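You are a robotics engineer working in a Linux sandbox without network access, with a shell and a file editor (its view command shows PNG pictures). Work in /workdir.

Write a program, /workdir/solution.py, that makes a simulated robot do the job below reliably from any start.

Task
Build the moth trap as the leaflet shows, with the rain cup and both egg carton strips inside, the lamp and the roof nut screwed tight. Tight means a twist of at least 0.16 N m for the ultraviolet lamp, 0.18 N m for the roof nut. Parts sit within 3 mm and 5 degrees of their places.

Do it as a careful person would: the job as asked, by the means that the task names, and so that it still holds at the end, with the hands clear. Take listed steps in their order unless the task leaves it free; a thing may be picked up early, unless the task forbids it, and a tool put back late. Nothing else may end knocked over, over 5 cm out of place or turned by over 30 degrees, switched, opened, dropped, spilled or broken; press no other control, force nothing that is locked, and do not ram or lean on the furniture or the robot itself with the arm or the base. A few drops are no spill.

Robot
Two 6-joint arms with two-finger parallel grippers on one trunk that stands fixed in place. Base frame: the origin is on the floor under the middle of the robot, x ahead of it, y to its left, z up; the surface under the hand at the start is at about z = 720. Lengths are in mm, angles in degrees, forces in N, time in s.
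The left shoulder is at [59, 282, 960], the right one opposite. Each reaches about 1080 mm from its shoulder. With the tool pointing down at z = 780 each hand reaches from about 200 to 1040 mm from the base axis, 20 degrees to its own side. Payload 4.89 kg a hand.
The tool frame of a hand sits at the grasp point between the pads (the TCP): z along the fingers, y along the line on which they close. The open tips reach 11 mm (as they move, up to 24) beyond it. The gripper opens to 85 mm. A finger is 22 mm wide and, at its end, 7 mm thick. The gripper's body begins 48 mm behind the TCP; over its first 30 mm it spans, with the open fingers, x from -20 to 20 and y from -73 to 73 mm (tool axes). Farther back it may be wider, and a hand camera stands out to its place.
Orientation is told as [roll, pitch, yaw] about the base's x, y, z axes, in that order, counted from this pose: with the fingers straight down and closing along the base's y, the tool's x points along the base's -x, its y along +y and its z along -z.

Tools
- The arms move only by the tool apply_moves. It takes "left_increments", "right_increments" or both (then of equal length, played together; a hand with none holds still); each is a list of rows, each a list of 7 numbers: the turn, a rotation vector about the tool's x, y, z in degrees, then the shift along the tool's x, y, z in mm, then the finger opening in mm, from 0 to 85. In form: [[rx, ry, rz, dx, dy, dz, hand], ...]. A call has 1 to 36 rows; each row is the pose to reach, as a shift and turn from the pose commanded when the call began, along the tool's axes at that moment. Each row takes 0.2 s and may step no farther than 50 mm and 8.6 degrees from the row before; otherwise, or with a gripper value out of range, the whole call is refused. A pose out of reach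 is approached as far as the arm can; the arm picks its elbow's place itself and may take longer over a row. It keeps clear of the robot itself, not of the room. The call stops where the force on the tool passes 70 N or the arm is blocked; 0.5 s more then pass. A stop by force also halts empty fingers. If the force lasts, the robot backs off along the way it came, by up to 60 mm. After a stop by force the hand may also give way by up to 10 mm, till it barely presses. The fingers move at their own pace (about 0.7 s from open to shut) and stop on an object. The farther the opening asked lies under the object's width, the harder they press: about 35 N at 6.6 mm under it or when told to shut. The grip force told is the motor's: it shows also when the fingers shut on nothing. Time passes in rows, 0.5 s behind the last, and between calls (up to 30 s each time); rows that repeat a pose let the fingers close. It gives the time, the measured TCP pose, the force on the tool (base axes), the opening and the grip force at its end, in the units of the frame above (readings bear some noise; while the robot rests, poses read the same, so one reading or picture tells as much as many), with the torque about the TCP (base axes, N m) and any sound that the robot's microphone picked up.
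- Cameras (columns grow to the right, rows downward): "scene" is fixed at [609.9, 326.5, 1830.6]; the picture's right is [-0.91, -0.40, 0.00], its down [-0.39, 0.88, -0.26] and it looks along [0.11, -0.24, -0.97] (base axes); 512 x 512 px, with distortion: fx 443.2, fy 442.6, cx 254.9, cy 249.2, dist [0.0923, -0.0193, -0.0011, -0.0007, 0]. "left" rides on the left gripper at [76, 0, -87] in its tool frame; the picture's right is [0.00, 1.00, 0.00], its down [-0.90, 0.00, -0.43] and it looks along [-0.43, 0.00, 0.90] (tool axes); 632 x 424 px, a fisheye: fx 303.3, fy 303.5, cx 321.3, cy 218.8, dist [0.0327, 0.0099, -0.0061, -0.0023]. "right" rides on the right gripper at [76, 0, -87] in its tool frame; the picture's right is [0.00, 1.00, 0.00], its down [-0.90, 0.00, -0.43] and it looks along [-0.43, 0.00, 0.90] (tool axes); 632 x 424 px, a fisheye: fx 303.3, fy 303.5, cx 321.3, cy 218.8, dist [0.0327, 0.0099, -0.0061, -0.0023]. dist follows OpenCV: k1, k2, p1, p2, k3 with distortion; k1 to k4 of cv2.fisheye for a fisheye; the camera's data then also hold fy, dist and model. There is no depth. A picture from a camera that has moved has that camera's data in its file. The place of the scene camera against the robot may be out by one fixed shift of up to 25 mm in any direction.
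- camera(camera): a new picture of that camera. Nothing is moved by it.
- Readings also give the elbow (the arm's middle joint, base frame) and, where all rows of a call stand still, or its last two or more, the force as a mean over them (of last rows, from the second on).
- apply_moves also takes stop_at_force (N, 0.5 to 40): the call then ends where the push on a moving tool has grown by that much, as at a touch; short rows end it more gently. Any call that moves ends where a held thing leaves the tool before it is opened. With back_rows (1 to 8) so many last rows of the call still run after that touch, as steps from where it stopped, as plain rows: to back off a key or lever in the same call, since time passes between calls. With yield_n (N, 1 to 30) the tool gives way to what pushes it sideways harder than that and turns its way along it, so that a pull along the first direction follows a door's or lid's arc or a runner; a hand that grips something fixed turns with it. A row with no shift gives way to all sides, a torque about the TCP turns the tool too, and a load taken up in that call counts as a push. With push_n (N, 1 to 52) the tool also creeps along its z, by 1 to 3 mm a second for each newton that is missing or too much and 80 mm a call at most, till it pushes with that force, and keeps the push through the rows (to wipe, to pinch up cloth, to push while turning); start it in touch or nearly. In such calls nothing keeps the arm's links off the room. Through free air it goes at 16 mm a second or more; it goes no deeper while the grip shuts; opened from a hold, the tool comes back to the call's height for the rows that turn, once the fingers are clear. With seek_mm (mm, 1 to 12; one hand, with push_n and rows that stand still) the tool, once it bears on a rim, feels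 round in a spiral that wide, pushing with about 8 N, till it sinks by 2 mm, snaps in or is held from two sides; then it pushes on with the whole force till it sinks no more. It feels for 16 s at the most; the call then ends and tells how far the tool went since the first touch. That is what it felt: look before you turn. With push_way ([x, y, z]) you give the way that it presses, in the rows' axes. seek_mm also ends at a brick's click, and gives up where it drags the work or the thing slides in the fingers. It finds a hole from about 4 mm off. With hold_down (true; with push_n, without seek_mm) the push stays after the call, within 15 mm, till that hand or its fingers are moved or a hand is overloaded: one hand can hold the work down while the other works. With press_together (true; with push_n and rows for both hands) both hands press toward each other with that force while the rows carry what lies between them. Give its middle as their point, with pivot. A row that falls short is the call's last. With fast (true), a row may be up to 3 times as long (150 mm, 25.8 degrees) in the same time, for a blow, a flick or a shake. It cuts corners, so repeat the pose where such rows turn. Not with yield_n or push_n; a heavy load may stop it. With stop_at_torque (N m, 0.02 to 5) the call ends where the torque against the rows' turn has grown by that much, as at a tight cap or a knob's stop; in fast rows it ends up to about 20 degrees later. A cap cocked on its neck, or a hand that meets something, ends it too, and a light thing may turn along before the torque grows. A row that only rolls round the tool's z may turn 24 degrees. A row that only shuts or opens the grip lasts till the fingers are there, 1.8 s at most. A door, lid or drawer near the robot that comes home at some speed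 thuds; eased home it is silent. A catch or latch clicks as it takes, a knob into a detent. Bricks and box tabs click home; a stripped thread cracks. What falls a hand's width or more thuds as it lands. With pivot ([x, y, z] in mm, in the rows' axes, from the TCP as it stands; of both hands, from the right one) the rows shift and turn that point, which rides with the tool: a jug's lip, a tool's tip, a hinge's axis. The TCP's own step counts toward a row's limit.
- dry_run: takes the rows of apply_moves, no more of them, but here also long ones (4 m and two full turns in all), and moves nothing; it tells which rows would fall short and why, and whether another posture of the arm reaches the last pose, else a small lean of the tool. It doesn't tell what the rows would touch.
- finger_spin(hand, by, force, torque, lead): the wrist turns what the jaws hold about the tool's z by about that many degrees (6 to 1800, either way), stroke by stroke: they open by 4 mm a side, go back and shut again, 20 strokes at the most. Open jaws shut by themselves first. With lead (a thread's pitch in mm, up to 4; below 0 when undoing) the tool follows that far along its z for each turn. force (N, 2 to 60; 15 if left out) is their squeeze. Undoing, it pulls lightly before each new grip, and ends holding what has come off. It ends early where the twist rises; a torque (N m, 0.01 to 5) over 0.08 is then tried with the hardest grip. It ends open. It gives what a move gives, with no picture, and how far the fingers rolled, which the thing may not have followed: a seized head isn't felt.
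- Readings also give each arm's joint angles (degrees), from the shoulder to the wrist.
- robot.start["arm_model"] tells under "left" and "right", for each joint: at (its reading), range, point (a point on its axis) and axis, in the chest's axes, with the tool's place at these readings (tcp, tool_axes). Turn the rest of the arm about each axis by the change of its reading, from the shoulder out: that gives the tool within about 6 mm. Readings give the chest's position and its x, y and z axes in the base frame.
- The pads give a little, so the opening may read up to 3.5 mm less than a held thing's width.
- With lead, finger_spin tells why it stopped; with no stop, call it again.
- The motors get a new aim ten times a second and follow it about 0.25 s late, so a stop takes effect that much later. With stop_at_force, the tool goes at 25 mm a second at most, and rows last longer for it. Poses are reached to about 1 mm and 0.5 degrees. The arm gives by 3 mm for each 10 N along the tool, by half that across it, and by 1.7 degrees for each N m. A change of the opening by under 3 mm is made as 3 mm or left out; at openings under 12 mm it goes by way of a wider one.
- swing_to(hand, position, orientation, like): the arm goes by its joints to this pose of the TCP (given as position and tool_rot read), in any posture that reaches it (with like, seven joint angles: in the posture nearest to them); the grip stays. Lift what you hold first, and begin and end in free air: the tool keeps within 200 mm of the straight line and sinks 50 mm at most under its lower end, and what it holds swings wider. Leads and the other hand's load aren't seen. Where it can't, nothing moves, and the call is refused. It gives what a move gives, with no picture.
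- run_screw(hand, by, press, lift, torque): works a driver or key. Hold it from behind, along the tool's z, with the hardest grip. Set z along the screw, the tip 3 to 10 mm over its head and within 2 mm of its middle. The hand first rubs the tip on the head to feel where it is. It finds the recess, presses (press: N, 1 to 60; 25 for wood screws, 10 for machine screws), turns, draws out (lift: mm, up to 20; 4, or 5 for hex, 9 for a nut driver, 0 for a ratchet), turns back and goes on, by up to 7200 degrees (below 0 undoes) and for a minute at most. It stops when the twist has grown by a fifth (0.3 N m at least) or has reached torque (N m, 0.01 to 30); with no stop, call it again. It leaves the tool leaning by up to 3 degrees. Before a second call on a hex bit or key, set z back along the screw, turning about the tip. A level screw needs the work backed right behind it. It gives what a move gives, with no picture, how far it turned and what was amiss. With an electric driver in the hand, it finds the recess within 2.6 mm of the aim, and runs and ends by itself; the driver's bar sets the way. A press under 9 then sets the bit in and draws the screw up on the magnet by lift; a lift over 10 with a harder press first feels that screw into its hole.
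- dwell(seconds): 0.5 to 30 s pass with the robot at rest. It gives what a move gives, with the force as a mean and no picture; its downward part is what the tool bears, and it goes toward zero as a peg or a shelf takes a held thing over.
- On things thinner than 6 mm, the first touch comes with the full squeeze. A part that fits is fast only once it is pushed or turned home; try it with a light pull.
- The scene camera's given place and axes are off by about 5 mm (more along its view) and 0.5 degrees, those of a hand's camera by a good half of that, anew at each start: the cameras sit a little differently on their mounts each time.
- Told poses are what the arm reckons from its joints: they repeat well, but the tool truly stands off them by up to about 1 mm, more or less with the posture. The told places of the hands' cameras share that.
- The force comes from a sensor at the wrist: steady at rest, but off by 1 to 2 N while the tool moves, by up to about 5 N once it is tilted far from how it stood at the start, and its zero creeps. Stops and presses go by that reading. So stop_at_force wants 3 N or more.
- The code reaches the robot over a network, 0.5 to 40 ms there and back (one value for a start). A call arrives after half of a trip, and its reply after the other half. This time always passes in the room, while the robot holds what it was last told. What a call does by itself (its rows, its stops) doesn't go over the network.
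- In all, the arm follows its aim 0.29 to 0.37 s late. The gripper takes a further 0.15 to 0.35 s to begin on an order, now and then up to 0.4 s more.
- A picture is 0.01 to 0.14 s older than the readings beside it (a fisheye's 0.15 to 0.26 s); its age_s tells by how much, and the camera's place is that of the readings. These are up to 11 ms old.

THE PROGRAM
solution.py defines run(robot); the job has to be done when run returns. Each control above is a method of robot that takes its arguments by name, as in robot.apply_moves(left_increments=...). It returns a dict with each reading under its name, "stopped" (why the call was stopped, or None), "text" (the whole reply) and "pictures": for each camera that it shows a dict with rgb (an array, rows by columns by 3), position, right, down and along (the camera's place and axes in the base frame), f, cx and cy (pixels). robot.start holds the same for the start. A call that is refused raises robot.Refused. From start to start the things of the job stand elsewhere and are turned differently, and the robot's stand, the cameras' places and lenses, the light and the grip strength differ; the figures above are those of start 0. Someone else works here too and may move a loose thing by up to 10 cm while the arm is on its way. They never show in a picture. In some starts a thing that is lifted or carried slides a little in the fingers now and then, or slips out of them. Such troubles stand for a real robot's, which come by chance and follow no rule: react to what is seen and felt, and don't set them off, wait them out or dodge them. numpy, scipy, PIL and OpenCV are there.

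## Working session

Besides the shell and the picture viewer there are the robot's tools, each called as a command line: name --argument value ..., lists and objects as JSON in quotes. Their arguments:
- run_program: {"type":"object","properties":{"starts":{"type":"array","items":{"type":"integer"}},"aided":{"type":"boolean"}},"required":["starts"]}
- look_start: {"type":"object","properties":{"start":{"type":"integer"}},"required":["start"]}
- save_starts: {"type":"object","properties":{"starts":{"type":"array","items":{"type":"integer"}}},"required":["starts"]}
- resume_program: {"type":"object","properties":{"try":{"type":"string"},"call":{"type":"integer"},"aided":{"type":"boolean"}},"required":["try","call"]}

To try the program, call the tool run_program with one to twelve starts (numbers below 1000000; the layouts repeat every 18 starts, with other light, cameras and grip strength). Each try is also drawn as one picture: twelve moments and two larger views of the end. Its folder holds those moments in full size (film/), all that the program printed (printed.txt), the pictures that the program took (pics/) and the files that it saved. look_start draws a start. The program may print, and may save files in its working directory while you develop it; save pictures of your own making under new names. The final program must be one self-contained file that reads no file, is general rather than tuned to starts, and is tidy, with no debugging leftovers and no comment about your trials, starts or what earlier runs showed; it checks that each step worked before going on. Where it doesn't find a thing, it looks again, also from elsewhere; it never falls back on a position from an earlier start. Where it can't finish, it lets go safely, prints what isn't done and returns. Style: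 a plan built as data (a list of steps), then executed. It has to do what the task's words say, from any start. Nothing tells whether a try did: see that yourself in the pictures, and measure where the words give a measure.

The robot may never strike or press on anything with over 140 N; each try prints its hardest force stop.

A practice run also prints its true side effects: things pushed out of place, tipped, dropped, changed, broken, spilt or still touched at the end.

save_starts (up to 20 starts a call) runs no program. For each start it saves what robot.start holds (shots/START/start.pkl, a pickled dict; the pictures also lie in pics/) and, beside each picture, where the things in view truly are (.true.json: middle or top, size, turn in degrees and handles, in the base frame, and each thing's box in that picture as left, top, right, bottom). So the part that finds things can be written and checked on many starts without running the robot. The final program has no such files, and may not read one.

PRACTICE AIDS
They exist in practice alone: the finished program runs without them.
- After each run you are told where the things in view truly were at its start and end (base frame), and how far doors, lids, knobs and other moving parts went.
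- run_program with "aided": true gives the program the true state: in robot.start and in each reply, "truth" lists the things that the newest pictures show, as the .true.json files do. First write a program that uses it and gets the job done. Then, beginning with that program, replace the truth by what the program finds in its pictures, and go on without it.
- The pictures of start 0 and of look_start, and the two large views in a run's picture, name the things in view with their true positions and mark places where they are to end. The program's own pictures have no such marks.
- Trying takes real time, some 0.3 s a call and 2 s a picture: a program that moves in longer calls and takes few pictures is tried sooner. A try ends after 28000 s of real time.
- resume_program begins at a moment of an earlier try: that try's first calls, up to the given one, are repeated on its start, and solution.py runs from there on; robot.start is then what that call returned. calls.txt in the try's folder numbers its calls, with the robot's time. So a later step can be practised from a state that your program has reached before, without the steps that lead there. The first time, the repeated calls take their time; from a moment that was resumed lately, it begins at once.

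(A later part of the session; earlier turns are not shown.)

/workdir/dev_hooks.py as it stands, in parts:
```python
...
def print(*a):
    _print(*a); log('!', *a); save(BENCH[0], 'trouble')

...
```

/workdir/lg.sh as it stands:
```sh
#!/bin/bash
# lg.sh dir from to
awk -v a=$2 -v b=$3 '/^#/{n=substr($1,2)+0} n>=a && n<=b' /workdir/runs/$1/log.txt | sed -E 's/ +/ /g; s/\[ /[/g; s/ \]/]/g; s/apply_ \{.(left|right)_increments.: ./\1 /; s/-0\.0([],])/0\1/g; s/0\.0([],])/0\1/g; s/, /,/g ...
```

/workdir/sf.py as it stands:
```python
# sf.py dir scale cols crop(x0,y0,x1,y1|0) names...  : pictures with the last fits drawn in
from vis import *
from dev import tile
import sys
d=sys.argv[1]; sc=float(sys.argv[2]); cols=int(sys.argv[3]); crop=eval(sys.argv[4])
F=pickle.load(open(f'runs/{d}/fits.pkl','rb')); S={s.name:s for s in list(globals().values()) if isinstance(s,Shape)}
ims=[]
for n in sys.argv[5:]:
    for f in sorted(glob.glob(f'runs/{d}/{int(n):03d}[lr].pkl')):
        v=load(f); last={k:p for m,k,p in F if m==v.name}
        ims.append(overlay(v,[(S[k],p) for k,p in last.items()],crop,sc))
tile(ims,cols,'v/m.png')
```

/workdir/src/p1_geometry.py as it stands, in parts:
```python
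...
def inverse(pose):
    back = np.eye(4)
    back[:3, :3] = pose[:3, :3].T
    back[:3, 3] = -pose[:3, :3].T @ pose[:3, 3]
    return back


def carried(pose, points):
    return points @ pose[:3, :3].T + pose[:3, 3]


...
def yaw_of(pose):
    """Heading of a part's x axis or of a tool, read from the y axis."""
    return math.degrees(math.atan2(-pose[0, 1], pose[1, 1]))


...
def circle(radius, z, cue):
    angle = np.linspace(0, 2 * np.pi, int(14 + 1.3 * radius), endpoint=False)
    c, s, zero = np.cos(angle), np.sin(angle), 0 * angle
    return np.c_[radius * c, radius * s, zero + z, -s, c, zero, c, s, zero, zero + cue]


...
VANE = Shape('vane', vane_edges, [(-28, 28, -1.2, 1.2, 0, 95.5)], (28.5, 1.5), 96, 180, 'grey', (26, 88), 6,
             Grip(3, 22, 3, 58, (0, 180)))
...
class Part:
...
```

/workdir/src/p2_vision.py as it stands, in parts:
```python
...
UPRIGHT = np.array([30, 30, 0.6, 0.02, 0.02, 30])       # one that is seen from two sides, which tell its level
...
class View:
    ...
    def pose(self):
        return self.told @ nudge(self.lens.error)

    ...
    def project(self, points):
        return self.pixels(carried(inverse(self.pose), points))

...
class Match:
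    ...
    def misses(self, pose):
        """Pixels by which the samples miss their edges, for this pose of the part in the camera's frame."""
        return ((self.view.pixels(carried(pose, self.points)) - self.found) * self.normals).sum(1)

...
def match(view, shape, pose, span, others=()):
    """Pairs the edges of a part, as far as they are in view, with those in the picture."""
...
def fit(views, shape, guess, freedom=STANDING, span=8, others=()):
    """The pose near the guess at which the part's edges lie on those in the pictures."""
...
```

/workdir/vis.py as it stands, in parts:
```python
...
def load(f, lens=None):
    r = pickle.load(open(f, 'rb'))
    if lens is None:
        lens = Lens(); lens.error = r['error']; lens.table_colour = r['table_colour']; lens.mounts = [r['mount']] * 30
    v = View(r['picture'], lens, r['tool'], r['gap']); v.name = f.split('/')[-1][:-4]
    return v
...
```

run_program --starts '[10,11,15,17]' --aided true

```text
start 10: the program ran to its end; ended at 714 s after 380 calls; force stops 0; side effects: trap vane on the floor; picture: runs/028_start10/film.png
truly, at the start (base frame, mm): moth trap tub middle [817.0, 61.0, 757.0], turned -157.0 degrees; egg carton strip middle [636.0, 35.0, 740.0], turned -72.0 degrees; egg carton strip middle [774.0, -390.0, 740.0], turned -2.0 degrees; rain cup middle [642.0, -282.0, 737.0], turned 83.0 degrees; funnel lid middle [969.0, 347.0, 748.0], turned 131.0 degrees; vane middle [700.0, 420.0, 774.0], turned -108.0 degrees; vane middle [687.0, 380.0, 774.0], turned -108.0 degrees; vane middle [674.0, 340.0, 774.0], turned -108.0 degrees; vane middle [661.0, 300.0, 774.0], turned -108.0 degrees; rain roof middle [810.0, -180.0, 730.0], turned -90.0 degrees; ultraviolet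 lamp middle [646.0, 250.0, 793.0], turned -108.0 degrees; roof nut middle [663.0, -175.0, 728.0], turned -57.0 degrees; vane rack middle [672.0, 334.0, 732.0], turned -108.0 degrees
truly, at the end (base frame, mm): moth trap tub middle [817.0, 61.0, 757.0], turned -157.0 degrees; egg carton strip middle [636.0, 35.0, 740.0], turned -72.0 degrees; egg carton strip middle [775.0, -390.0, 740.0], turned -3.0 degrees; rain cup middle [655.0, -291.0, 737.0], turned -18.0 degrees; funnel lid middle [969.0, 347.0, 748.0], turned 131.0 degrees; vane middle [700.0, 420.0, 774.0], turned -108.0 degrees; vane middle [687.0, 380.0, 774.0], turned -108.0 degrees; vane middle [674.0, 340.0, 774.0], turned -108.0 degrees; vane middle [-356.0, 477.0, 28.0], turned -107.0 degrees; rain roof middle [810.0, -180.0, 730.0], turned -90.0 degrees; ultraviolet lamp middle [655.0, 235.0, 805.0], turned -101.0 degrees; roof nut middle [660.0, -174.0, 728.0], turned -55.0 degrees; vane rack middle [672.0, 334.0, 732.0], turned -108.0 degrees; leaflet middle [1131.0, -34.0, 853.0], turned -72.0 degrees
retrieve: the ultraviolet lamp was not found again
retrieve: the ultraviolet lamp was not found again
retrieve: the vane was not found again
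retrieve: the vane was not found again

start 11: the program ran to its end; ended at 475 s after 237 calls; force stops 0; side effects: none; picture: runs/028_start11/film.png
truly, at the start (base frame, mm): moth trap tub middle [858.0, 113.0, 757.0], turned 46.0 degrees; egg carton strip middle [655.0, -15.0, 740.0], turned -41.0 degrees; egg carton strip middle [674.0, -210.0, 740.0], turned 160.0 degrees; rain cup middle [777.0, -247.0, 737.0], turned 28.0 degrees; funnel lid middle [868.0, 450.0, 748.0], turned 108.0 degrees; vane middle [673.0, 473.0, 774.0], turned -90.0 degrees; vane middle [673.0, 431.0, 774.0], turned -90.0 degrees; vane middle [674.0, 389.0, 774.0], turned -90.0 degrees; vane middle [674.0, 347.0, 774.0], turned -90.0 degrees; rain roof middle [943.0, -141.0, 730.0], turned 14.0 degrees; ultraviolet lamp middle [674.0, 295.0, 793.0], turned -90.0 degrees; roof nut middle [763.0, -101.0, 728.0], turned -40.0 degrees; vane rack middle [674.0, 383.0, 732.0], turned -90.0 degrees
truly, at the end (base frame, mm): moth trap tub middle [858.0, 113.0, 757.0], turned 46.0 degrees; egg carton strip middle [655.0, -15.0, 740.0], turned -41.0 degrees; egg carton strip middle [698.0, -173.0, 740.0], turned 164.0 degrees; rain cup middle [894.0, -291.0, 737.0], turned -18.0 degrees; funnel lid middle [868.0, 450.0, 748.0], turned 108.0 degrees; vane middle [673.0, 473.0, 774.0], turned -90.0 degrees; vane middle [674.0, 431.0, 774.0], turned -90.0 degrees; vane middle [674.0, 389.0, 774.0], turned -90.0 degrees; vane middle [651.0, 241.0, 721.0], turned 106.0 degrees; rain roof middle [943.0, -141.0, 730.0], turned 14.0 degrees; ultraviolet lamp middle [919.0, 155.0, 738.0], turned -134.0 degrees; roof nut middle [763.0, -101.0, 728.0], turned -40.0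 degrees; vane rack middle [674.0, 383.0, 732.0], turned -90.0 degrees
retrieve: the ultraviolet lamp cannot be gripped where it lies
retrieve: the ultraviolet lamp cannot be gripped where it lies
retrieve: the right arm fell short of its aim
retrieve: the right arm fell short of its aim

start 15: the program ran to its end; ended at 424 s after 208 calls; force stops 0; side effects: none; picture: runs/028_start15/film.png
truly, at the start (base frame, mm): moth trap tub middle [835.0, 176.0, 757.0], turned 96.0 degrees; egg carton strip middle [782.0, -79.0, 740.0], turned 62.0 degrees; egg carton strip middle [790.0, -253.0, 740.0], turned 93.0 degrees; rain cup middle [697.0, -140.0, 737.0], turned 91.0 degrees; funnel lid middle [838.0, 399.0, 748.0], turned -178.0 degrees; vane middle [674.0, 553.0, 774.0], turned -87.0 degrees; vane middle [676.0, 511.0, 774.0], turned -87.0 degrees; vane middle [679.0, 469.0, 774.0], turned -87.0 degrees; vane middle [681.0, 427.0, 774.0], turned -87.0 degrees; rain roof middle [932.0, -83.0, 730.0], turned 174.0 degrees; ultraviolet lamp middle [684.0, 375.0, 793.0], turned -87.0 degrees; roof nut middle [983.0, -296.0, 728.0], turned 13.0 degrees; vane rack middle [679.0, 463.0, 732.0], turned -87.0 degrees
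truly, at the end (base frame, mm): moth trap tub middle [837.0, 174.0, 757.0], turned 96.0 degrees; egg carton strip middle [781.0, -78.0, 740.0], turned 60.0 degrees; egg carton strip middle [790.0, -253.0, 740.0], turned 93.0 degrees; rain cup middle [790.0, 575.0, 737.0], turned -175.0 degrees; funnel lid middle [838.0, 399.0, 748.0], turned -178.0 degrees; vane middle [674.0, 553.0, 774.0], turned -87.0 degrees; vane middle [676.0, 511.0, 774.0], turned -87.0 degrees; vane middle [679.0, 469.0, 774.0], turned -87.0 degrees; vane middle [713.0, 333.0, 738.0], turned 93.0 degrees; rain roof middle [932.0, -83.0, 730.0], turned 174.0 degrees; ultraviolet lamp middle [727.0, 278.0, 781.0], turned -87.0 degrees; roof nut middle [983.0, -296.0, 728.0], turned 13.0 degrees; leaflet middle [1226.0, 82.0, 853.0], turned -89.0 degrees; vane rack middle [679.0, 463.0, 732.0], turned -87.0 degrees
retrieve: the vane cannot be gripped where it lies
retrieve: the vane cannot be gripped where it lies

start 17: the program ran to its end; ended at 484 s after 251 calls; force stops 0; side effects: none; picture: runs/028_start17/film.png
truly, at the start (base frame, mm): moth trap tub middle [829.0, 29.0, 757.0], turned -167.0 degrees; egg carton strip middle [665.0, -143.0, 740.0], turned 96.0 degrees; egg carton strip middle [727.0, -425.0, 740.0], turned 66.0 degrees; rain cup middle [636.0, -318.0, 737.0], turned -24.0 degrees; funnel lid middle [945.0, 256.0, 748.0], turned -1.0 degrees; vane middle [689.0, 435.0, 774.0], turned -64.0 degrees; vane middle [708.0, 397.0, 774.0], turned -64.0 degrees; vane middle [726.0, 360.0, 774.0], turned -64.0 degrees; vane middle [745.0, 322.0, 774.0], turned -64.0 degrees; rain roof middle [832.0, -194.0, 730.0], turned -13.0 degrees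; ultraviolet lamp middle [768.0, 276.0, 793.0], turned -64.0 degrees; roof nut middle [894.0, -432.0, 728.0], turned -6.0 degrees; vane rack middle [729.0, 354.0, 732.0], turned -64.0 degrees
truly, at the end (base frame, mm): moth trap tub middle [830.0, 29.0, 757.0], turned -167.0 degrees; egg carton strip middle [665.0, -143.0, 740.0], turned 96.0 degrees; egg carton strip middle [727.0, -426.0, 740.0], turned 64.0 degrees; rain cup middle [611.0, 217.0, 737.0], turned -108.0 degrees; funnel lid middle [945.0, 256.0, 748.0], turned -1.0 degrees; vane middle [689.0, 435.0, 774.0], turned -64.0 degrees; vane middle [708.0, 397.0, 774.0], turned -64.0 degrees; vane middle [726.0, 360.0, 774.0], turned -64.0 degrees; vane middle [757.0, 273.0, 745.0], turned 17.0 degrees; rain roof middle [832.0, -194.0, 730.0], turned -13.0 degrees; ultraviolet lamp middle [807.0, 186.0, 734.0], turned -145.0 degrees; roof nut middle [894.0, -432.0, 728.0], turned -6.0 degrees; vane rack middle [729.0, 354.0, 732.0], turned -64.0 degrees
retrieve: the left arm fell short of its aim
retrieve: the vane was not found again
retrieve: the vane was not found again
```

```bash
cd /workdir && for s in 10 11 15 17; do echo "== $s"; ./lg.sh 028_start$s 0 999 260 | awk '/^#/{n=$1} /^!/{print n, $0}' | cut -c1-200; done
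```

```text
== 10
#37 ! DROP rain cup 0.3
#44 ! locate rain cup True fallen [725.5 -43.9 735.1] tilt 72 4s
#44 ! truth [('cup',[725.0,-45.0,736.0],-69.0,72)]
#44 ! choose 136 120 0s None
#44 ! choose 136 40 0s None
#44 ! choose 136 36 0s None
#44 ! choose 480 36 2s ('right','lean',0,0,'to',array([645.,-278.,731.]),72)
#66 ! locate rain cup True fallen [654.8 -289.8 735.1] tilt 73 4s
#66 ! truth [('cup',[655.0,-290,736.0],-99.0,72)]
#66 ! choose 136 120 5s ('right','lean',37,36,'to',array([655.,-291.,720.]),0)
#88 ! locate rain cup True [655. -291. 736.8] tilt 0 1s
#88 ! truth [('cup',[655.0,-291.0,737.0],-18.0,0)]
#88 ! RESULT rain cup True
#102 ! DROP egg carton strip 0.0
#108 ! locate egg carton strip True [774.6 -390.2 740.4] tilt 0 3s
#108 ! truth [('strip',[636.0,35.0,740],-72.0,0),('strip',[775.0,-390,740],-3.0,0)]
#108 ! RESULT egg carton strip True
#122 ! DROP ultraviolet lamp 0.3
#129 ! locate ultraviolet lamp False fallen [694. 187.3 922.8] tilt 0 3s
#129 ! truth [('lamp',[655.0,235.0,805.0],-101.0,0)]
#135 ! locate ultraviolet lamp False fallen [694. 187.3 922.8] tilt 0 2s
#135 ! truth [('lamp',[655.0,235.0,805.0],-101.0,0)]
#141 ! locate ultraviolet lamp False fallen [694. 187.3 922.8] tilt 0 1s
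#141 ! truth [('lamp',[655.0,235.0,805.0],-101.0,0)]
#149 ! locate ultraviolet lamp False fallen [694. 187.3 922.8] tilt 0 1s
#149 ! truth [('lamp',[655.0,235.0,805.0],-101.0,0)]
#156 ! locate ultraviolet lamp False fallen [694. 187.3 922.8] tilt 0 1s
#156 ! truth [('lamp',[655.0,235.0,805.0],-101.0,0)]
#162 ! locate ultraviolet lamp False fallen [694. 187.3 922.8] tilt 0 1s
#162 ! truth [('lamp',[655.0,235.0,805.0],-101.0,0)]
#168 ! locate ultraviolet lamp False fallen [694. 187.3 922.8] tilt 0 1s
#168 ! truth [('lamp',[655.0,235.0,805.0],-101.0,0)]
#174 ! locate ultraviolet lamp False fallen [694. 187.3 922.8] tilt 0 0s
#174 ! truth [('lamp',[655.0,235.0,805.0],-101.0,0)]
#180 ! locate ultraviolet lamp False fallen [694. 187.3 922.8] tilt 0 1s
#180 ! truth [('lamp',[655.0,235.0,805.0],-101.0,0)]
#180 ! retrieve: the ultraviolet lamp was not found again
#186 ! locate ultraviolet lamp False fallen [694. 187.3 922.8] tilt 0 3s
#186 ! truth [('lamp',[655.0,235.0,805.0],-101.0,0)]
#192 ! locate ultraviolet lamp False fallen [694. 187.3 922.8] tilt 0 2s
#192 ! truth [('lamp',[655.0,235.0,805.0],-101.0,0)]
#198 ! locate ultraviolet lamp False fallen [694. 187.3 922.8] tilt 0 1s
#198 ! truth [('lamp',[655.0,235.0,805.0],-101.0,0)]
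#206 ! locate ultraviolet lamp False fallen [694. 187.3 922.8] tilt 0 1s
#206 ! truth [('lamp',[655.0,235.0,805.0],-101.0,0)]
#213 ! locate ultraviolet lamp False fallen [694. 187.3 922.8] tilt 0 1s
#213 ! truth [('lamp',[655.0,235.0,805.0],-101.0,0)]
#219 ! locate ultraviolet lamp False fallen [694. 187.3 922.8] tilt 0 1s
#219 ! truth [('lamp',[655.0,235.0,805.0],-101.0,0)]
#225 ! locate ultraviolet lamp False fallen [694. 187.3 922.8] tilt 0 1s
#225 ! truth [('lamp',[655.0,235.0,805.0],-101.0,0)]
#231 ! locate ultraviolet lamp False fallen [694. 187.3 922.8] tilt 0 1s
#231 ! truth [('lamp',[655.0,235.0,805.0],-101.0,0)]
#237 ! locate ultraviolet lamp False fallen [694. 187.3 922.8] tilt 0 1s
#237 ! truth [('lamp',[655.0,235.0,805.0],-101.0,0)]
#237 ! retrieve: the ultraviolet lamp was not found again
#237 ! RESULT ultraviolet lamp False
#255 ! DROP vane 0.6
#262 ! locate vane False fallen [729.9 146.2 1005.] tilt 1 2s
#262 ! truth [('vane',[700,420,774.0],-108.0,0),('vane',[687.0,380,774.0],-108.0,0),('vane',[674.0,340,774.0],-108.0,0),('vane',[-356.0,477.0,28.0],-107.0,90)]
#268 ! locate vane False fallen [729.9 146.2 1005.] tilt 1 2s
#268 ! truth [('vane',[700,420,774.0],-108.0,0),('vane',[687.0,380,774.0],-108.0,0),('vane',[674.0,340,774.0],-108.0,0),('vane',[-356.0,477.0,28.0],-107.0,90)]
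#274 ! locate vane False fallen [729.9 146.2 1005.] tilt 1 3s
#274 ! truth [('vane',[700,420,774.0],-108.0,0),('vane',[687.0,380,774.0],-108.0,0),('vane',[674.0,340,774.0],-108.0,0),('vane',[-356.0,477.0,28.0],-107.0,90)]
#283 ! locate vane False fallen [729.9 146.2 1005.] tilt 1 3s
#283 ! truth [('vane',[700,420,774.0],-108.0,0),('vane',[687.0,380,774.0],-108.0,0),('vane',[674.0,340,774.0],-108.0,0),('vane',[-356.0,477.0,28.0],-107.0,90)]
#289 ! locate vane False fallen [729.9 146.2 1005.] tilt 1 2s
#289 ! truth [('vane',[700,420,774.0],-108.0,0),('vane',[687.0,380,774.0],-108.0,0),('vane',[674.0,340,774.0],-108.0,0),('vane',[-356.0,477.0,28.0],-107.0,90)]
#296 ! locate vane False fallen [729.9 146.2 1005.] tilt 1 3s
#296 ! truth [('vane',[700,420,774.0],-108.0,0),('vane',[687.0,380,774.0],-108.0,0),('vane',[674.0,340,774.0],-108.0,0),('vane',[-356.0,477.0,28.0],-107.0,90)]
#302 ! locate vane False fallen [729.9 146.2 1005.] tilt 1 2s
#302 ! truth [('vane',[700,420,774.0],-108.0,0),('vane',[687.0,380,774.0],-108.0,0),('vane',[674.0,340,774.0],-108.0,0),('vane',[-356.0,477.0,28.0],-107.0,90)]
#308 ! locate vane False fallen [729.9 146.2 1005.] tilt 1 2s
#308 ! truth [('vane',[700,420,774.0],-108.0,0),('vane',[687.0,380,774.0],-108.0,0),('vane',[674.0,340,774.0],-108.0,0),('vane',[-356.0,477.0,28.0],-107.0,90)]
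#314 ! locate vane False fallen [729.9 146.2 1005.] tilt 1 0s
#314 ! truth [('vane',[700,420,774.0],-108.0,0),('vane',[687.0,380,774.0],-108.0,0),('vane',[674.0,340,774.0],-108.0,0),('vane',[-356.0,477.0,28.0],-107.0,90)]
#314 ! retrieve: the vane was not found again
#320 ! locate vane False fallen [729.9 146.2 1005.] tilt 1 2s
#320 ! truth [('vane',[700,420,774.0],-108.0,0),('vane',[687.0,380,774.0],-108.0,0),('vane',[674.0,340,774.0],-108.0,0),('vane',[-356.0,477.0,28.0],-107.0,90)]
#326 ! locate vane False fallen [729.9 146.2 1005.] tilt 1 2s
#326 ! truth [('vane',[700,420,774.0],-108.0,0),('vane',[687.0,380,774.0],-108.0,0),('vane',[674.0,340,774.0],-108.0,0),('vane',[-356.0,477.0,28.0],-107.0,90)]
#332 ! locate vane False fallen [729.9 146.2 1005.] tilt 1 3s
#332 ! truth [('vane',[700,420,774.0],-108.0,0),('vane',[687.0,380,774.0],-108.0,0),('vane',[674.0,340,774.0],-108.0,0),('vane',[-356.0,477.0,28.0],-107.0,90)]
#340 ! locate vane False fallen [729.9 146.2 1005.] tilt 1 2s
#340 ! truth [('vane',[700,420,774.0],-108.0,0),('vane',[687.0,380,774.0],-108.0,0),('vane',[674.0,340,774.0],-108.0,0),('vane',[-356.0,477.0,28.0],-107.0,90)]
#346 ! locate vane False fallen [729.9 146.2 1005.] tilt 1 2s
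#346 ! truth [('vane',[700,420,774.0],-108.0,0),('vane',[687.0,380,774.0],-108.0,0),('vane',[674.0,340,774.0],-108.0,0),('vane',[-356.0,477.0,28.0],-107.0,90)]
#353 ! locate vane False fallen [729.9 146.2 1005.] tilt 1 2s
#353 ! truth [('vane',[700,420,774.0],-108.0,0),('vane',[687.0,380,774.0],-108.0,0),('vane',[674.0,340,774.0],-108.0,0),('vane',[-356.0,477.0,28.0],-107.0,90)]
#359 ! locate vane False fallen [729.9 146.2 1005.] tilt 1 2s
#359 ! truth [('vane',[700,420,774.0],-108.0,0),('vane',[687.0,380,774.0],-108.0,0),('vane',[674.0,340,774.0],-108.0,0),('vane',[-356.0,477.0,28.0],-107.0,90)]
#365 ! locate vane False fallen [729.9 146.2 1005.] tilt 1 2s
#365 ! truth [('vane',[700,420,774.0],-108.0,0),('vane',[687.0,380,774.0],-108.0,0),('vane',[674.0,340,774.0],-108.0,0),('vane',[-356.0,477.0,28.0],-107.0,90)]
#371 ! locate vane False fallen [729.9 146.2 1005.] tilt 1 1s
#371 ! truth [('vane',[700,420,774.0],-108.0,0),('vane',[687.0,380,774.0],-108.0,0),('vane',[674.0,340,774.0],-108.0,0),('vane',[-356.0,477.0,28.0],-107.0,90)]
#371 ! retrieve: the vane was not found again
#371 ! RESULT vane False
#375 ! choose 2 1 0s ('left','lean',1,1,'to',array([729.,146.,957.]),1)
#378 ! choose 2 1 0s ('left','lean',0,1,'to',array([729.,146.,957.]),1)
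#380 ! trouble the vane is not where it was
#380 ! RESULT vane True
== 11
#37 ! DROP rain cup 1.0
#46 ! locate rain cup True fallen [824.5 -80.8 734.] tilt 73 5s
#46 ! truth [('cup',[825.0,-79.0,736.0],-40,72)]
#46 ! choose 136 120 0s None
#46 ! choose 136 40 0s ('right','lean',11,6,'to',array([766.,-321.,736.]),90)
#70 ! locate rain cup True fallen [771.7 -331.1 736.3] tilt 74 4s
#70 ! truth [('cup',[772.0,-331.0,736.0],-107.0,72)]
#70 ! choose 140 120 6s ('right','lean',38,36,'to',array([895.,-291.,719.]),0)
#92 ! locate rain cup True [894.1 -291.3 735.9] tilt 0 1s
#92 ! truth [('cup',[894.0,-291.0,737.0],-18.0,0)]
#92 ! RESULT rain cup True
#106 ! DROP egg carton strip 0.3
#113 ! locate egg carton strip True [698.1 -173.3 738.9] tilt 0 2s
#113 ! truth [('strip',[655.0,-15.0,740],-41.0,0),('strip',[698.0,-173.0,740],164.0,0)]
#113 ! RESULT egg carton strip True
#129 ! DROP ultraviolet lamp 1.0
#136 ! locate ultraviolet lamp True fallen [918.3 153.1 736.5] tilt 91 3s
#136 ! truth [('lamp',[919.0,155.0,738.0],-134.0,90)]
#136 ! choose 398 120 0s None
#136 ! choose 398 40 0s None
#136 ! choose 398 36 0s None
#136 ! choose 0 36 0s None
#136 ! retrieve: the ultraviolet lamp cannot be gripped where it lies
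#142 ! locate ultraviolet lamp True fallen [918.1 153. 736.8] tilt 90 3s
#142 ! truth [('lamp',[919.0,155.0,738.0],-134.0,90)]
#142 ! choose 398 120 0s None
#142 ! choose 398 40 0s None
#142 ! choose 398 36 0s None
#142 ! choose 0 36 0s None
#142 ! retrieve: the ultraviolet lamp cannot be gripped where it lies
#142 ! RESULT ultraviolet lamp False
#160 ! DROP vane 0.6
#167 ! locate vane True fallen [733.8 206.1 721.3] tilt 90 3s
#167 ! truth [('vane',[673.0,474.0,774.0],-90,0),('vane',[673.0,432.0,774.0],-90,0),('vane',[674.0,390,774.0],-90,0),('vane',[734.0,207.0,721.0],10,90)]
#167 ! choose 220 4 1s ('left','lean',46,44,'to',array([674.,346.,821.]),0)
#185 ! slid 0.1
#197 ! locate vane True [674. 346.1 773.2] tilt 0 0s
#197 ! truth [('vane',[673.0,473.0,774.0],-90,0),('vane',[674.0,431.0,774.0],-90,0),('vane',[674.0,389.0,774.0],-90,0),('vane',[674.0,347.0,774.0],90,180)]
#197 ! RESULT vane True
#210 ! DROP vane 0.6
#217 ! locate vane True fallen [803.4 267.1 720.4] tilt 89 3s
#217 ! truth [('vane',[673.0,473.0,774.0],-90,0),('vane',[674.0,431.0,774.0],-90,0),('vane',[674.0,389.0,774.0],-90,0),('vane',[803.0,268.0,721.0],119.0,90)]
#217 ! choose 220 4 0s ('right','lean',46,44,'to',array([674.,346.,725.]),0)
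#231 ! retrieve: the right arm fell short of its aim
#233 ! retrieve: the right arm fell short of its aim
#233 ! RESULT vane False
== 15
#39 ! DROP rain cup 1.0
#46 ! locate rain cup True fallen [835.8 153.8 741.5] tilt 74 4s
#46 ! truth [('cup',[836.0,154.0,740],104.0,74)]
#46 ! choose 140 120 0s None
#46 ! choose 140 40 0s ('left','lean',18,16,'to',array([702.,8.,737.]),90)
#68 ! locate rain cup True fallen [694.5 7.5 736.6] tilt 74 4s
#68 ! truth [('cup',[694.0,8.0,736.0],100,74)]
#68 ! choose 142 120 8s ('left','lean',38,36,'to',array([790.,575.,719.]),0)
#90 ! locate rain cup True [790. 574.9 736.4] tilt 0 2s
#90 ! truth [('cup',[790,575.0,737.0],-175.0,0)]
#90 ! RESULT rain cup True
#104 ! DROP egg carton strip 0.0
#113 ! locate egg carton strip True [781.6 -79.8 739.7] tilt 0 7s
#113 ! truth [('strip',[781.0,-78.0,740],60,0),('strip',[790,-253.0,740],93.0,0)]
#113 ! RESULT egg carton strip True
#129 ! DROP ultraviolet lamp 0.6
#136 ! locate ultraviolet lamp True [726.5 277.6 780.5] tilt 0 1s
#136 ! truth [('lamp',[727.0,278.0,781.0],-87.0,0)]
#136 ! RESULT ultraviolet lamp True
#149 ! DROP vane 0.3
#156 ! locate vane False fallen [725.3 366.7 1004.4] tilt 0 2s
#156 ! truth [('vane',[674.0,553.0,774.0],-87.0,0),('vane',[676.0,511.0,774.0],-87.0,0),('vane',[679.0,469.0,774.0],-87.0,0),('vane',[713.0,333.0,738.0],93.0,110)]
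#162 ! locate vane False fallen [725.3 366.7 1004.4] tilt 0 2s
#162 ! truth [('vane',[674.0,553.0,774.0],-87.0,0),('vane',[676.0,511.0,774.0],-87.0,0),('vane',[679.0,469.0,774.0],-87.0,0),('vane',[713.0,333.0,738.0],93.0,110)]
#168 ! locate vane False fallen [725.3 366.7 1004.4] tilt 0 2s
#168 ! truth [('vane',[674.0,553.0,774.0],-87.0,0),('vane',[676.0,511.0,774.0],-87.0,0),('vane',[679.0,469.0,774.0],-87.0,0),('vane',[713.0,333.0,738.0],93.0,110)]
#174 ! locate vane False fallen [725.3 366.7 1004.4] tilt 0 2s
#174 ! truth [('vane',[674.0,553.0,774.0],-87.0,0),('vane',[676.0,511.0,774.0],-87.0,0),('vane',[679.0,469.0,774.0],-87.0,0),('vane',[713.0,333.0,738.0],93.0,110)]
#180 ! locate vane True fallen [712.5 331.9 738.7] tilt 110 2s
#180 ! truth [('vane',[674.0,553.0,774.0],-87.0,0),('vane',[676.0,511.0,774.0],-87.0,0),('vane',[679.0,469.0,774.0],-87.0,0),('vane',[713.0,333.0,738.0],93.0,110)]
#180 ! choose 200 4 1s None
#180 ! choose 200 80 1s None
#180 ! choose 200 72 1s None
#180 ! choose 0 72 0s None
#180 ! retrieve: the vane cannot be gripped where it lies
#186 ! locate vane False fallen [712.5 331.9 737.8] tilt 110 3s
#186 ! truth [('vane',[674.0,553.0,774.0],-87.0,0),('vane',[676.0,511.0,774.0],-87.0,0),('vane',[679.0,469.0,774.0],-87.0,0),('vane',[713.0,333.0,738.0],93.0,110)]
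#192 ! locate vane False fallen [712.5 331.9 737.8] tilt 110 3s
#192 ! truth [('vane',[674.0,553.0,774.0],-87.0,0),('vane',[676.0,511.0,774.0],-87.0,0),('vane',[679.0,469.0,774.0],-87.0,0),('vane',[713.0,333.0,738.0],93.0,110)]
#198 ! locate vane False fallen [712.5 331.9 737.8] tilt 110 3s
#198 ! truth [('vane',[674.0,553.0,774.0],-87.0,0),('vane',[676.0,511.0,774.0],-87.0,0),('vane',[679.0,469.0,774.0],-87.0,0),('vane',[713.0,333.0,738.0],93.0,110)]
#204 ! locate vane True fallen [711.5 332.9 737.5] tilt 110 3s
#204 ! truth [('vane',[674.0,553.0,774.0],-87.0,0),('vane',[676.0,511.0,774.0],-87.0,0),('vane',[679.0,469.0,774.0],-87.0,0),('vane',[713.0,333.0,738.0],93.0,110)]
#204 ! choose 204 4 1s None
#204 ! choose 204 80 1s None
#204 ! choose 204 72 1s None
#204 ! choose 0 72 0s None
#204 ! retrieve: the vane cannot be gripped where it lies
#204 ! RESULT vane False
#208 ! choose 2 1 0s None
#208 ! trouble no grip
#208 ! RESULT vane True
== 17
#37 ! DROP rain cup 1.0
#46 ! locate rain cup True fallen [813.3 -24.5 741.7] tilt 1 4s
#46 ! truth [('cup',[813.0,-25.0,741.0],-37.0,0)]
#46 ! choose 336 120 2s ('left','lean',35,36,'to',array([610.,217.,719.]),0)
#48 ! retrieve: the left arm fell short of its aim
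#57 ! locate rain cup True fallen [812.7 -24.9 740.9] tilt 2 2s
#57 ! truth [('cup',[813.0,-25.0,741.0],-37.0,0)]
#57 ! choose 346 120 1s ('left','lean',36,36,'to',array([610.,217.,719.]),0)
#81 ! locate rain cup True [611.6 216.4 736.5] tilt 0 1s
#81 ! truth [('cup',[611.0,217.0,737.0],-108.0,0)]
#81 ! RESULT rain cup True
#95 ! DROP egg carton strip 0.0
#102 ! locate egg carton strip True [727.4 -426.3 740.7] tilt 0 7s
#102 ! truth [('strip',[665.0,-143.0,740],96.0,0),('strip',[727.0,-426.0,740],64.0,0)]
#102 ! RESULT egg carton strip True
#116 ! DROP ultraviolet lamp 0.6
#123 ! locate ultraviolet lamp True [791.7 198.4 780.5] tilt 0 1s
#123 ! truth [('lamp',[791.0,198.0,781.0],-57.0,0)]
#123 ! RESULT ultraviolet lamp True
#125 ! trouble the vane is not where it was
#131 ! locate vane False fallen [743.2 321.5 773.4] tilt 0 2s
#131 ! truth [('vane',[689.0,435.0,774.0],-64.0,0),('vane',[708.0,397.0,774.0],-64.0,0),('vane',[726.0,360,774.0],-64.0,0),('vane',[745.0,322.0,774.0],-64.0,0)]
#137 ! locate vane False fallen [743.2 321.5 773.4] tilt 0 2s
#137 ! truth [('vane',[689.0,435.0,774.0],-64.0,0),('vane',[708.0,397.0,774.0],-64.0,0),('vane',[726.0,360,774.0],-64.0,0),('vane',[745.0,322.0,774.0],-64.0,0)]
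#143 ! locate vane False fallen [743.2 321.5 773.4] tilt 0 2s
#143 ! truth [('vane',[689.0,435.0,774.0],-64.0,0),('vane',[708.0,397.0,774.0],-64.0,0),('vane',[726.0,360,774.0],-64.0,0),('vane',[745.0,322.0,774.0],-64.0,0)]
#149 ! locate vane False fallen [743.2 321.5 773.4] tilt 0 2s
#149 ! truth [('vane',[689.0,435.0,774.0],-64.0,0),('vane',[708.0,397.0,774.0],-64.0,0),('vane',[726.0,360,774.0],-64.0,0),('vane',[745.0,322.0,774.0],-64.0,0)]
#155 ! locate vane False fallen [743.2 321.5 773.4] tilt 0 2s
#155 ! truth [('vane',[689.0,435.0,774.0],-64.0,0),('vane',[708.0,397.0,774.0],-64.0,0),('vane',[726.0,360,774.0],-64.0,0),('vane',[745.0,322.0,774.0],-64.0,0)]
#161 ! locate vane False fallen [743.2 321.5 773.4] tilt 0 2s
#161 ! truth [('vane',[689.0,435.0,774.0],-64.0,0),('vane',[708.0,397.0,774.0],-64.0,0),('vane',[726.0,360,774.0],-64.0,0),('vane',[745.0,322.0,774.0],-64.0,0)]
#167 ! locate vane False fallen [743.2 321.5 773.4] tilt 0 2s
#167 ! truth [('vane',[689.0,435.0,774.0],-64.0,0),('vane',[708.0,397.0,774.0],-64.0,0),('vane',[726.0,360,774.0],-64.0,0),('vane',[745.0,322.0,774.0],-64.0,0)]
#173 ! locate vane False fallen [743.2 321.5 773.4] tilt 0 2s
#173 ! truth [('vane',[689.0,435.0,774.0],-64.0,0),('vane',[708.0,397.0,774.0],-64.0,0),('vane',[726.0,360,774.0],-64.0,0),('vane',[745.0,322.0,774.0],-64.0,0)]
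#179 ! locate vane False fallen [743.2 321.5 773.4] tilt 0 0s
#179 ! truth [('vane',[689.0,435.0,774.0],-64.0,0),('vane',[708.0,397.0,774.0],-64.0,0),('vane',[726.0,360,774.0],-64.0,0),('vane',[745.0,322.0,774.0],-64.0,0)]
#179 ! retrieve: the vane was not found again
#185 ! locate vane False fallen [743.2 321.5 773.4] tilt 0 2s
#185 ! truth [('vane',[689.0,435.0,774.0],-64.0,0),('vane',[708.0,397.0,774.0],-64.0,0),('vane',[726.0,360,774.0],-64.0,0),('vane',[745.0,322.0,774.0],-64.0,0)]
#191 ! locate vane False fallen [743.2 321.5 773.4] tilt 0 2s
#191 ! truth [('vane',[689.0,435.0,774.0],-64.0,0),('vane',[708.0,397.0,774.0],-64.0,0),('vane',[726.0,360,774.0],-64.0,0),('vane',[745.0,322.0,774.0],-64.0,0)]
#197 ! locate vane False fallen [743.2 321.5 773.4] tilt 0 2s
#197 ! truth [('vane',[689.0,435.0,774.0],-64.0,0),('vane',[708.0,397.0,774.0],-64.0,0),('vane',[726.0,360,774.0],-64.0,0),('vane',[745.0,322.0,774.0],-64.0,0)]
#203 ! locate vane False fallen [743.2 321.5 773.4] tilt 0 2s
#203 ! truth [('vane',[689.0,435.0,774.0],-64.0,0),('vane',[708.0,397.0,774.0],-64.0,0),('vane',[726.0,360,774.0],-64.0,0),('vane',[745.0,322.0,774.0],-64.0,0)]
#209 ! locate vane False fallen [743.2 321.5 773.4] tilt 0 2s
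#209 ! truth [('vane',[689.0,435.0,774.0],-64.0,0),('vane',[708.0,397.0,774.0],-64.0,0),('vane',[726.0,360,774.0],-64.0,0),('vane',[745.0,322.0,774.0],-64.0,0)]
#215 ! locate vane False fallen [743.2 321.5 773.4] tilt 0 2s
#215 ! truth [('vane',[689.0,435.0,774.0],-64.0,0),('vane',[708.0,397.0,774.0],-64.0,0),('vane',[726.0,360,774.0],-64.0,0),('vane',[745.0,322.0,774.0],-64.0,0)]
#221 ! locate vane False fallen [743.2 321.5 773.4] tilt 0 2s
#221 ! truth [('vane',[689.0,435.0,774.0],-64.0,0),('vane',[708.0,397.0,774.0],-64.0,0),('vane',[726.0,360,774.0],-64.0,0),('vane',[745.0,322.0,774.0],-64.0,0)]
#227 ! locate vane False fallen [743.2 321.5 773.4] tilt 0 2s
#227 ! truth [('vane',[689.0,435.0,774.0],-64.0,0),('vane',[708.0,397.0,774.0],-64.0,0),('vane',[726.0,360,774.0],-64.0,0),('vane',[745.0,322.0,774.0],-64.0,0)]
#233 ! locate vane False fallen [743.2 321.5 773.4] tilt 0 1s
#233 ! truth [('vane',[689.0,435.0,774.0],-64.0,0),('vane',[708.0,397.0,774.0],-64.0,0),('vane',[726.0,360,774.0],-64.0,0),('vane',[745.0,322.0,774.0],-64.0,0)]
#233 ! retrieve: the vane was not found again
#233 ! RESULT vane False
#237 ! choose 2 1 0s ('left','lean',0,0,'to',array([743.,322.,725.]),0)
#251 ! DROP vane 0.3
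#251 ! RESULT vane True
```

```bash
cd /workdir && cat > ev.sh <<'E'
#!/bin/bash
# ev.sh dir [from to] : event lines, repeats dropped
/workdir/lg.sh $1 ${2:-0} ${3:-9999} 260 | awk '/^#/{n=$1} /^!|^=====.*trouble/{k=$0; sub(/ [0-9]+s$/,"",k); if(!(k in s)){s[k]=1; print n, $0}}' | grep -v 'truth\|=====' | cut -c1-${4:-150}
E
chmod +x ev.sh; ./lg.sh 028_start17 123 126 200; python sf.py 028_start17 1 1 0 125
```

```text
#123 look 123l
===== locate state 123
 fit locate3 lamp s0.09/18 at [767.8 275.3 732.5] yaw -0.5 d[-0.8 -0. -0. -0. -0. -0.]
! locate ultraviolet lamp True [791.7 198.4 780.5] tilt 0 1s
! truth [('lamp',[791.0,198.0,781.0],-57.0,0)]
! RESULT ultraviolet lamp True
#124 t244 left 16r [0,0.2,-114.9,289.4,-30.6,1.5,85.0]'} -> p[781.7 418.2 918.6] rot[-0.1 0.1 25.4] F[0.4 -0.1 -0.5] T[0.01 0.06 -0.01] gap85.3 gf0.1 
#125 look 125l
 fit follow1 vane s0.45/26 at [745.7 321.7 725.5] yaw 26.4 d[2.3 -0.9 0.1 -0. 0. 1.1]
! trouble the vane is not where it was
#126 t246 left 6r [-0.1,-0.1,32.9,76.2,-70.8,-0.6,85.0]'} -> p[743.4 321.8 919.] rot[0.1 -0.2 -7.3] F[0.3 0.3 -0.6] T[-0.02 0.07 -0.01] gap85.3 gf0.0 
```

View /workdir/v/m.png

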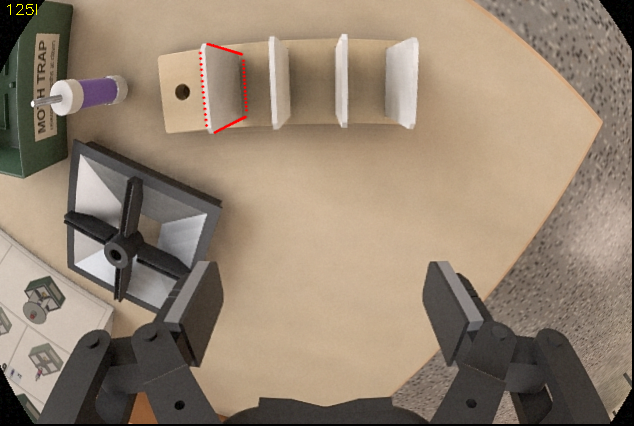

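```bash
cd /workdir && cat vis.py | head -60; cat > g1.py <<'E'
from vis import *
import sys
v=load('runs/028_start17/125l.pkl'); st=pickle.load(open('runs/028_start17/state_123.pkl','rb'))
S={s.name:s for s in list(globals().values()) if isinstance(s,Shape)}
parts=[Part(S[n],*r) for n,*r in st['parts']]
for p in parts: print(p.shape.name,p.pose[:3,3].round(1),round(yaw_of(p.pose),1),p.fallen)
vane=[p for p in parts if p.shape is VANE][0]
others=[p for p in parts if p is not vane and not p.fallen]
f=fit([v],VANE,vane.pose,UPRIGHT,8,others); print(f.support,f.expected,f.pose[:3,3])
m=match(v,VANE,f.pose,2.5,others); ms=m.misses(inverse(v.pose)@f.pose)
print(m.expected,len(ms)); print(np.c_[m.points,ms].round(1))
im=cv2.resize(v.rgb[20:160,150:300].astype(np.uint8),None,fx=6,fy=6,interpolation=cv2.INTER_CUBIC)
for (u,w),p in zip(m.found,v.project(carried(f.pose,m.points))):
    cv2.circle(im,(int((u-150+.5)*6),int((w-20+.5)*6)),2,(0,255,0),-1); cv2.circle(im,(int((p[0]-150+.5)*6),int((p[1]-20+.5)*6)),2,(255,0,0),-1)
cv2.imwrite('v/m.png',im[...,::-1])
E
python g1.py | head -70
```

```text
exec(open('/workdir/src/p1_geometry.py').read()); exec(open('/workdir/src/p2_vision.py').read())
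import pickle, json, glob, time
np.set_printoptions(precision=2, suppress=True, linewidth=200)
def oldview(f, lens):
    r = pickle.load(open(f, 'rb')); tp, tR, side, w = r['tool']; T = np.eye(4); T[:3, :3] = tR; T[:3, 3] = tp
    return View(r['pictures'][side], lens, T, w)
def truth(s):
    T = {}
    for c in ('scene', 'left', 'right'):
        for t in json.load(open(f'/workdir/shots/{s%18}/pics/000_{c}.true.json'))['things']: T[(t['name'], tuple(t['centre']))] = t
    return list(T.values())
def load(f, lens=None):
    r = pickle.load(open(f, 'rb'))
    if lens is None:
        lens = Lens(); lens.error = r['error']; lens.table_colour = r['table_colour']; lens.mounts = [r['mount']] * 30
    v = View(r['picture'], lens, r['tool'], r['gap']); v.name = f.split('/')[-1][:-4]
    return v
def overlay(v, items, crop=None, scale=2, gamma=0.75):
    im = cv2.resize((255 * (v.rgb[:, :, ::-1] / 255) ** gamma).astype(np.uint8), None, fx=scale, fy=scale, interpolation=cv2.INTER_CUBIC)
    for sh, pose in items:
        eye = v.pose[:3, 3]; e = sh.edges(carried(inverse(pose), eye)); p = carried(pose, e[:, :3])
        p = p[v.shows(p) & ~hidden(eye, p, pose, sh.solids)]
        for u in v.project(p): cv2.circle(im, tuple(int(round(((c + .5) * scale - .5) * 16)) for c in u), 12, (0, 0, 255), -1, cv2.LINE_AA, 4)
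    if crop: im = im[int(crop[1] * scale):int(crop[3] * scale), int(crop[0] * scale):int(crop[2] * scale)].copy()
    cv2.putText(im, v.name, (4, 14), 0, 0.5, (0, 255, 255), 1)
    return im
tub [829.7  31.2 719.4] 13.1 False
funnel lid [944.  254.8 719.4] -0.9 False
rain roof [ 832.  -194.1  719.4] 0.6 False
rain cup [611.6 216.4 719.5] 0.5 False
roof nut [ 894.6 -431.8  719.4] 0.1 False
ultraviolet lamp [814.8 129.9 861.9] -0.4 True
egg carton strip [ 727.4 -426.3  720.7] 63.6 False
egg carton strip [ 664.7 -142.4  719.4] 96.0 False
vane [743.2 321.5 725.4] 25.3 False
vane [725.3 359.5 725.4] 25.3 False
vane [707.3 397.5 725.4] 25.3 False
vane [689.3 435.4 725.4] 25.3 False
vane rack [727.8 354.1 719.4] 25.3 False
0.4482758620689655 58 [745.69 321.71 725.54]
58 41
[[-22.8  -1.6  96.   -0.1]
 [-19.2  -1.6  96.    0.1]
 [-15.8  -1.6  96.   -0. ]
 [-12.2  -1.6  96.   -0. ]
 [ -8.7  -1.6  96.   -0.1]
 [ -5.2  -1.6  96.    0. ]
 [ -1.8  -1.6  96.   -0.2]
 [  1.8  -1.6  96.   -0.1]
 [  5.2  -1.6  96.   -0. ]
 [  8.8  -1.6  96.   -0.1]
 [ 12.2  -1.6  96.   -0. ]
 [ 15.8  -1.6  96.   -0.1]
 [ 19.2  -1.6  96.   -0.1]
 [ 22.8  -1.6  96.    0.1]
 [-28.5   1.6  19.8   2.4]
 [-28.5   1.6  62.1  -2.6]
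 [-28.5   1.6  65.6  -2.1]
 [-28.5   1.6  69.1  -1.8]
 [-28.5   1.6  72.6   0.5]
 [-28.5   1.6  76.2  -0.3]
 [-28.5   1.6  79.7  -0.1]
 [-28.5   1.6  83.2  -0.3]
 [-28.5   1.6  86.7  -0.1]
 [-28.5   1.6  90.2  -0.1]
 [ 28.5   1.6  16.3   2.3]
 [ 28.5   1.6  19.8   2.2]
 [ 28.5   1.6  23.4   2.2]
 [ 28.5   1.6  26.9   2.3]
 [ 28.5   1.6  30.4   2.6]
 [ 28.5   1.6  33.9   2.6]
 [ 28.5   1.6  41.    2.7]
 [ 28.5   1.6  58.6  -2.6]
 [ 28.5   1.6  62.1  -2.1]
 [ 28.5   1.6  65.6  -1.7]
 [ 28.5   1.6  69.1  -1.1]
 [ 28.5   1.6  72.6  -0.2]
 [ 28.5   1.6  76.2  -0. ]
 [ 28.5   1.6  79.7  -0.2]
 [ 28.5   1.6  83.2  -0.1]
 [ 28.5   1.6  86.7  -0.1]
 [ 28.5   1.6  90.2  -0.1]]
```

View /workdir/v/m.png

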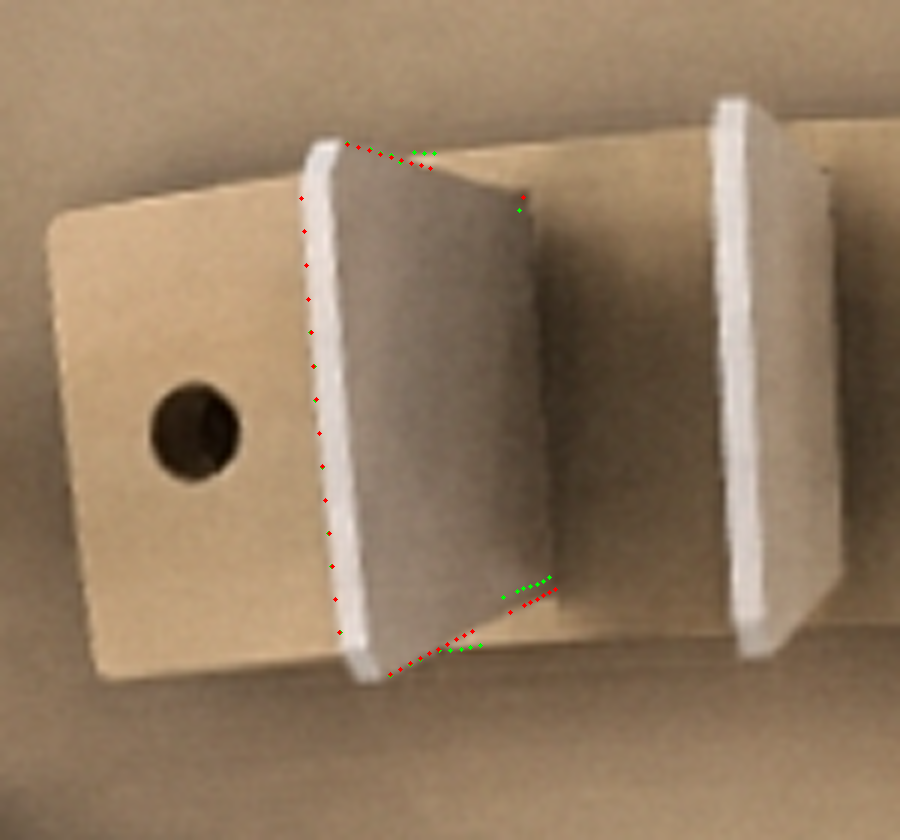

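```bash
cd /workdir && for k in follow refine confir; do for n in vane lamp cup nut roof lid strip tub; do echo -n "$k $n: "; cat runs/02[4-8]_*/log.txt | grep "fit $k" | grep " $n " | sed -E 's/.* s([0-9.]+)\/([0-9]+).*/\1/' | sort -n | awk '{a[NR]=$1} END{printf "%d  low: ", NR; for(i=1;i<=8&&i<=NR;i++) printf "%s ", a[i]; print " med", a[int(NR/2)+1]}'; done; done
```

```text
follow vane: 78  low: 0.14 0.32 0.45 0.55 0.57 0.57 0.60 0.60  med 0.98
follow lamp: 35  low: 0.68 0.69 0.73 0.74 0.74 0.79 0.80 0.81  med 0.97
follow cup: 33  low: 0.00 0.00 0.00 0.01 0.93 0.94 0.94 0.94  med 0.99
follow nut: 16  low: 0.88 0.95 0.96 0.98 1.00 1.00 1.00 1.00  med 1.00
follow roof: 28  low: 0.84 0.86 0.87 0.88 0.88 0.89 0.90 0.91  med 0.97
follow lid: 93  low: 0.83 0.83 0.84 0.84 0.85 0.85 0.85 0.85  med 0.95
follow strip: 59  low: 0.00 0.20 0.53 0.60 0.65 0.65 0.66 0.67  med 0.79
follow tub: 129  low: 0.16 0.74 0.84 0.86 0.86 0.86 0.86 0.87  med 0.97
refine vane: 146  low: 0.58 0.59 0.63 0.69 0.78 0.78 0.80 0.81  med 0.95
refine lamp: 70  low: 0.67 0.68 0.69 0.70 0.71 0.71 0.74 0.75  med 0.82
refine cup: 54  low: 0.00 0.00 0.04 0.16 0.76 0.83 0.85 0.85  med 0.93
refine nut: 30  low: 0.72 0.84 0.88 0.88 0.89 0.89 0.91 0.91  med 0.93
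refine roof: 48  low: 0.73 0.77 0.78 0.78 0.79 0.80 0.81 0.81  med 0.89
refine lid: 182  low: 0.81 0.82 0.85 0.86 0.86 0.86 0.87 0.87  med 0.94
refine strip: 98  low: 0.05 0.10 0.52 0.53 0.56 0.56 0.59 0.59  med 0.71
refine tub: 187  low: 0.03 0.51 0.53 0.55 0.58 0.61 0.67 0.69  med 0.95
confir vane: 39  low: 0.75 0.80 0.88 0.90 0.91 0.91 0.92 0.92  med 0.97
confir lamp: 11  low: 0.77 0.78 0.80 0.81 0.81 0.82 0.84 0.84  med 0.82
confir cup: 11  low: 0.84 0.89 0.90 0.91 0.91 0.93 0.93 0.93  med 0.93
confir nut: 8  low: 0.93 0.93 0.95 0.96 0.97 0.97 0.97 0.98  med 0.97
confir roof: 8  low: 0.79 0.80 0.84 0.85 0.85 0.85 0.85 0.87  med 0.85
confir lid: 11  low: 0.85 0.86 0.87 0.87 0.88 0.88 0.88 0.89  med 0.88
confir strip: 22  low: 0.72 0.72 0.72 0.74 0.75 0.76 0.78 0.80  med 0.82
confir tub: 0  low:  med 
```

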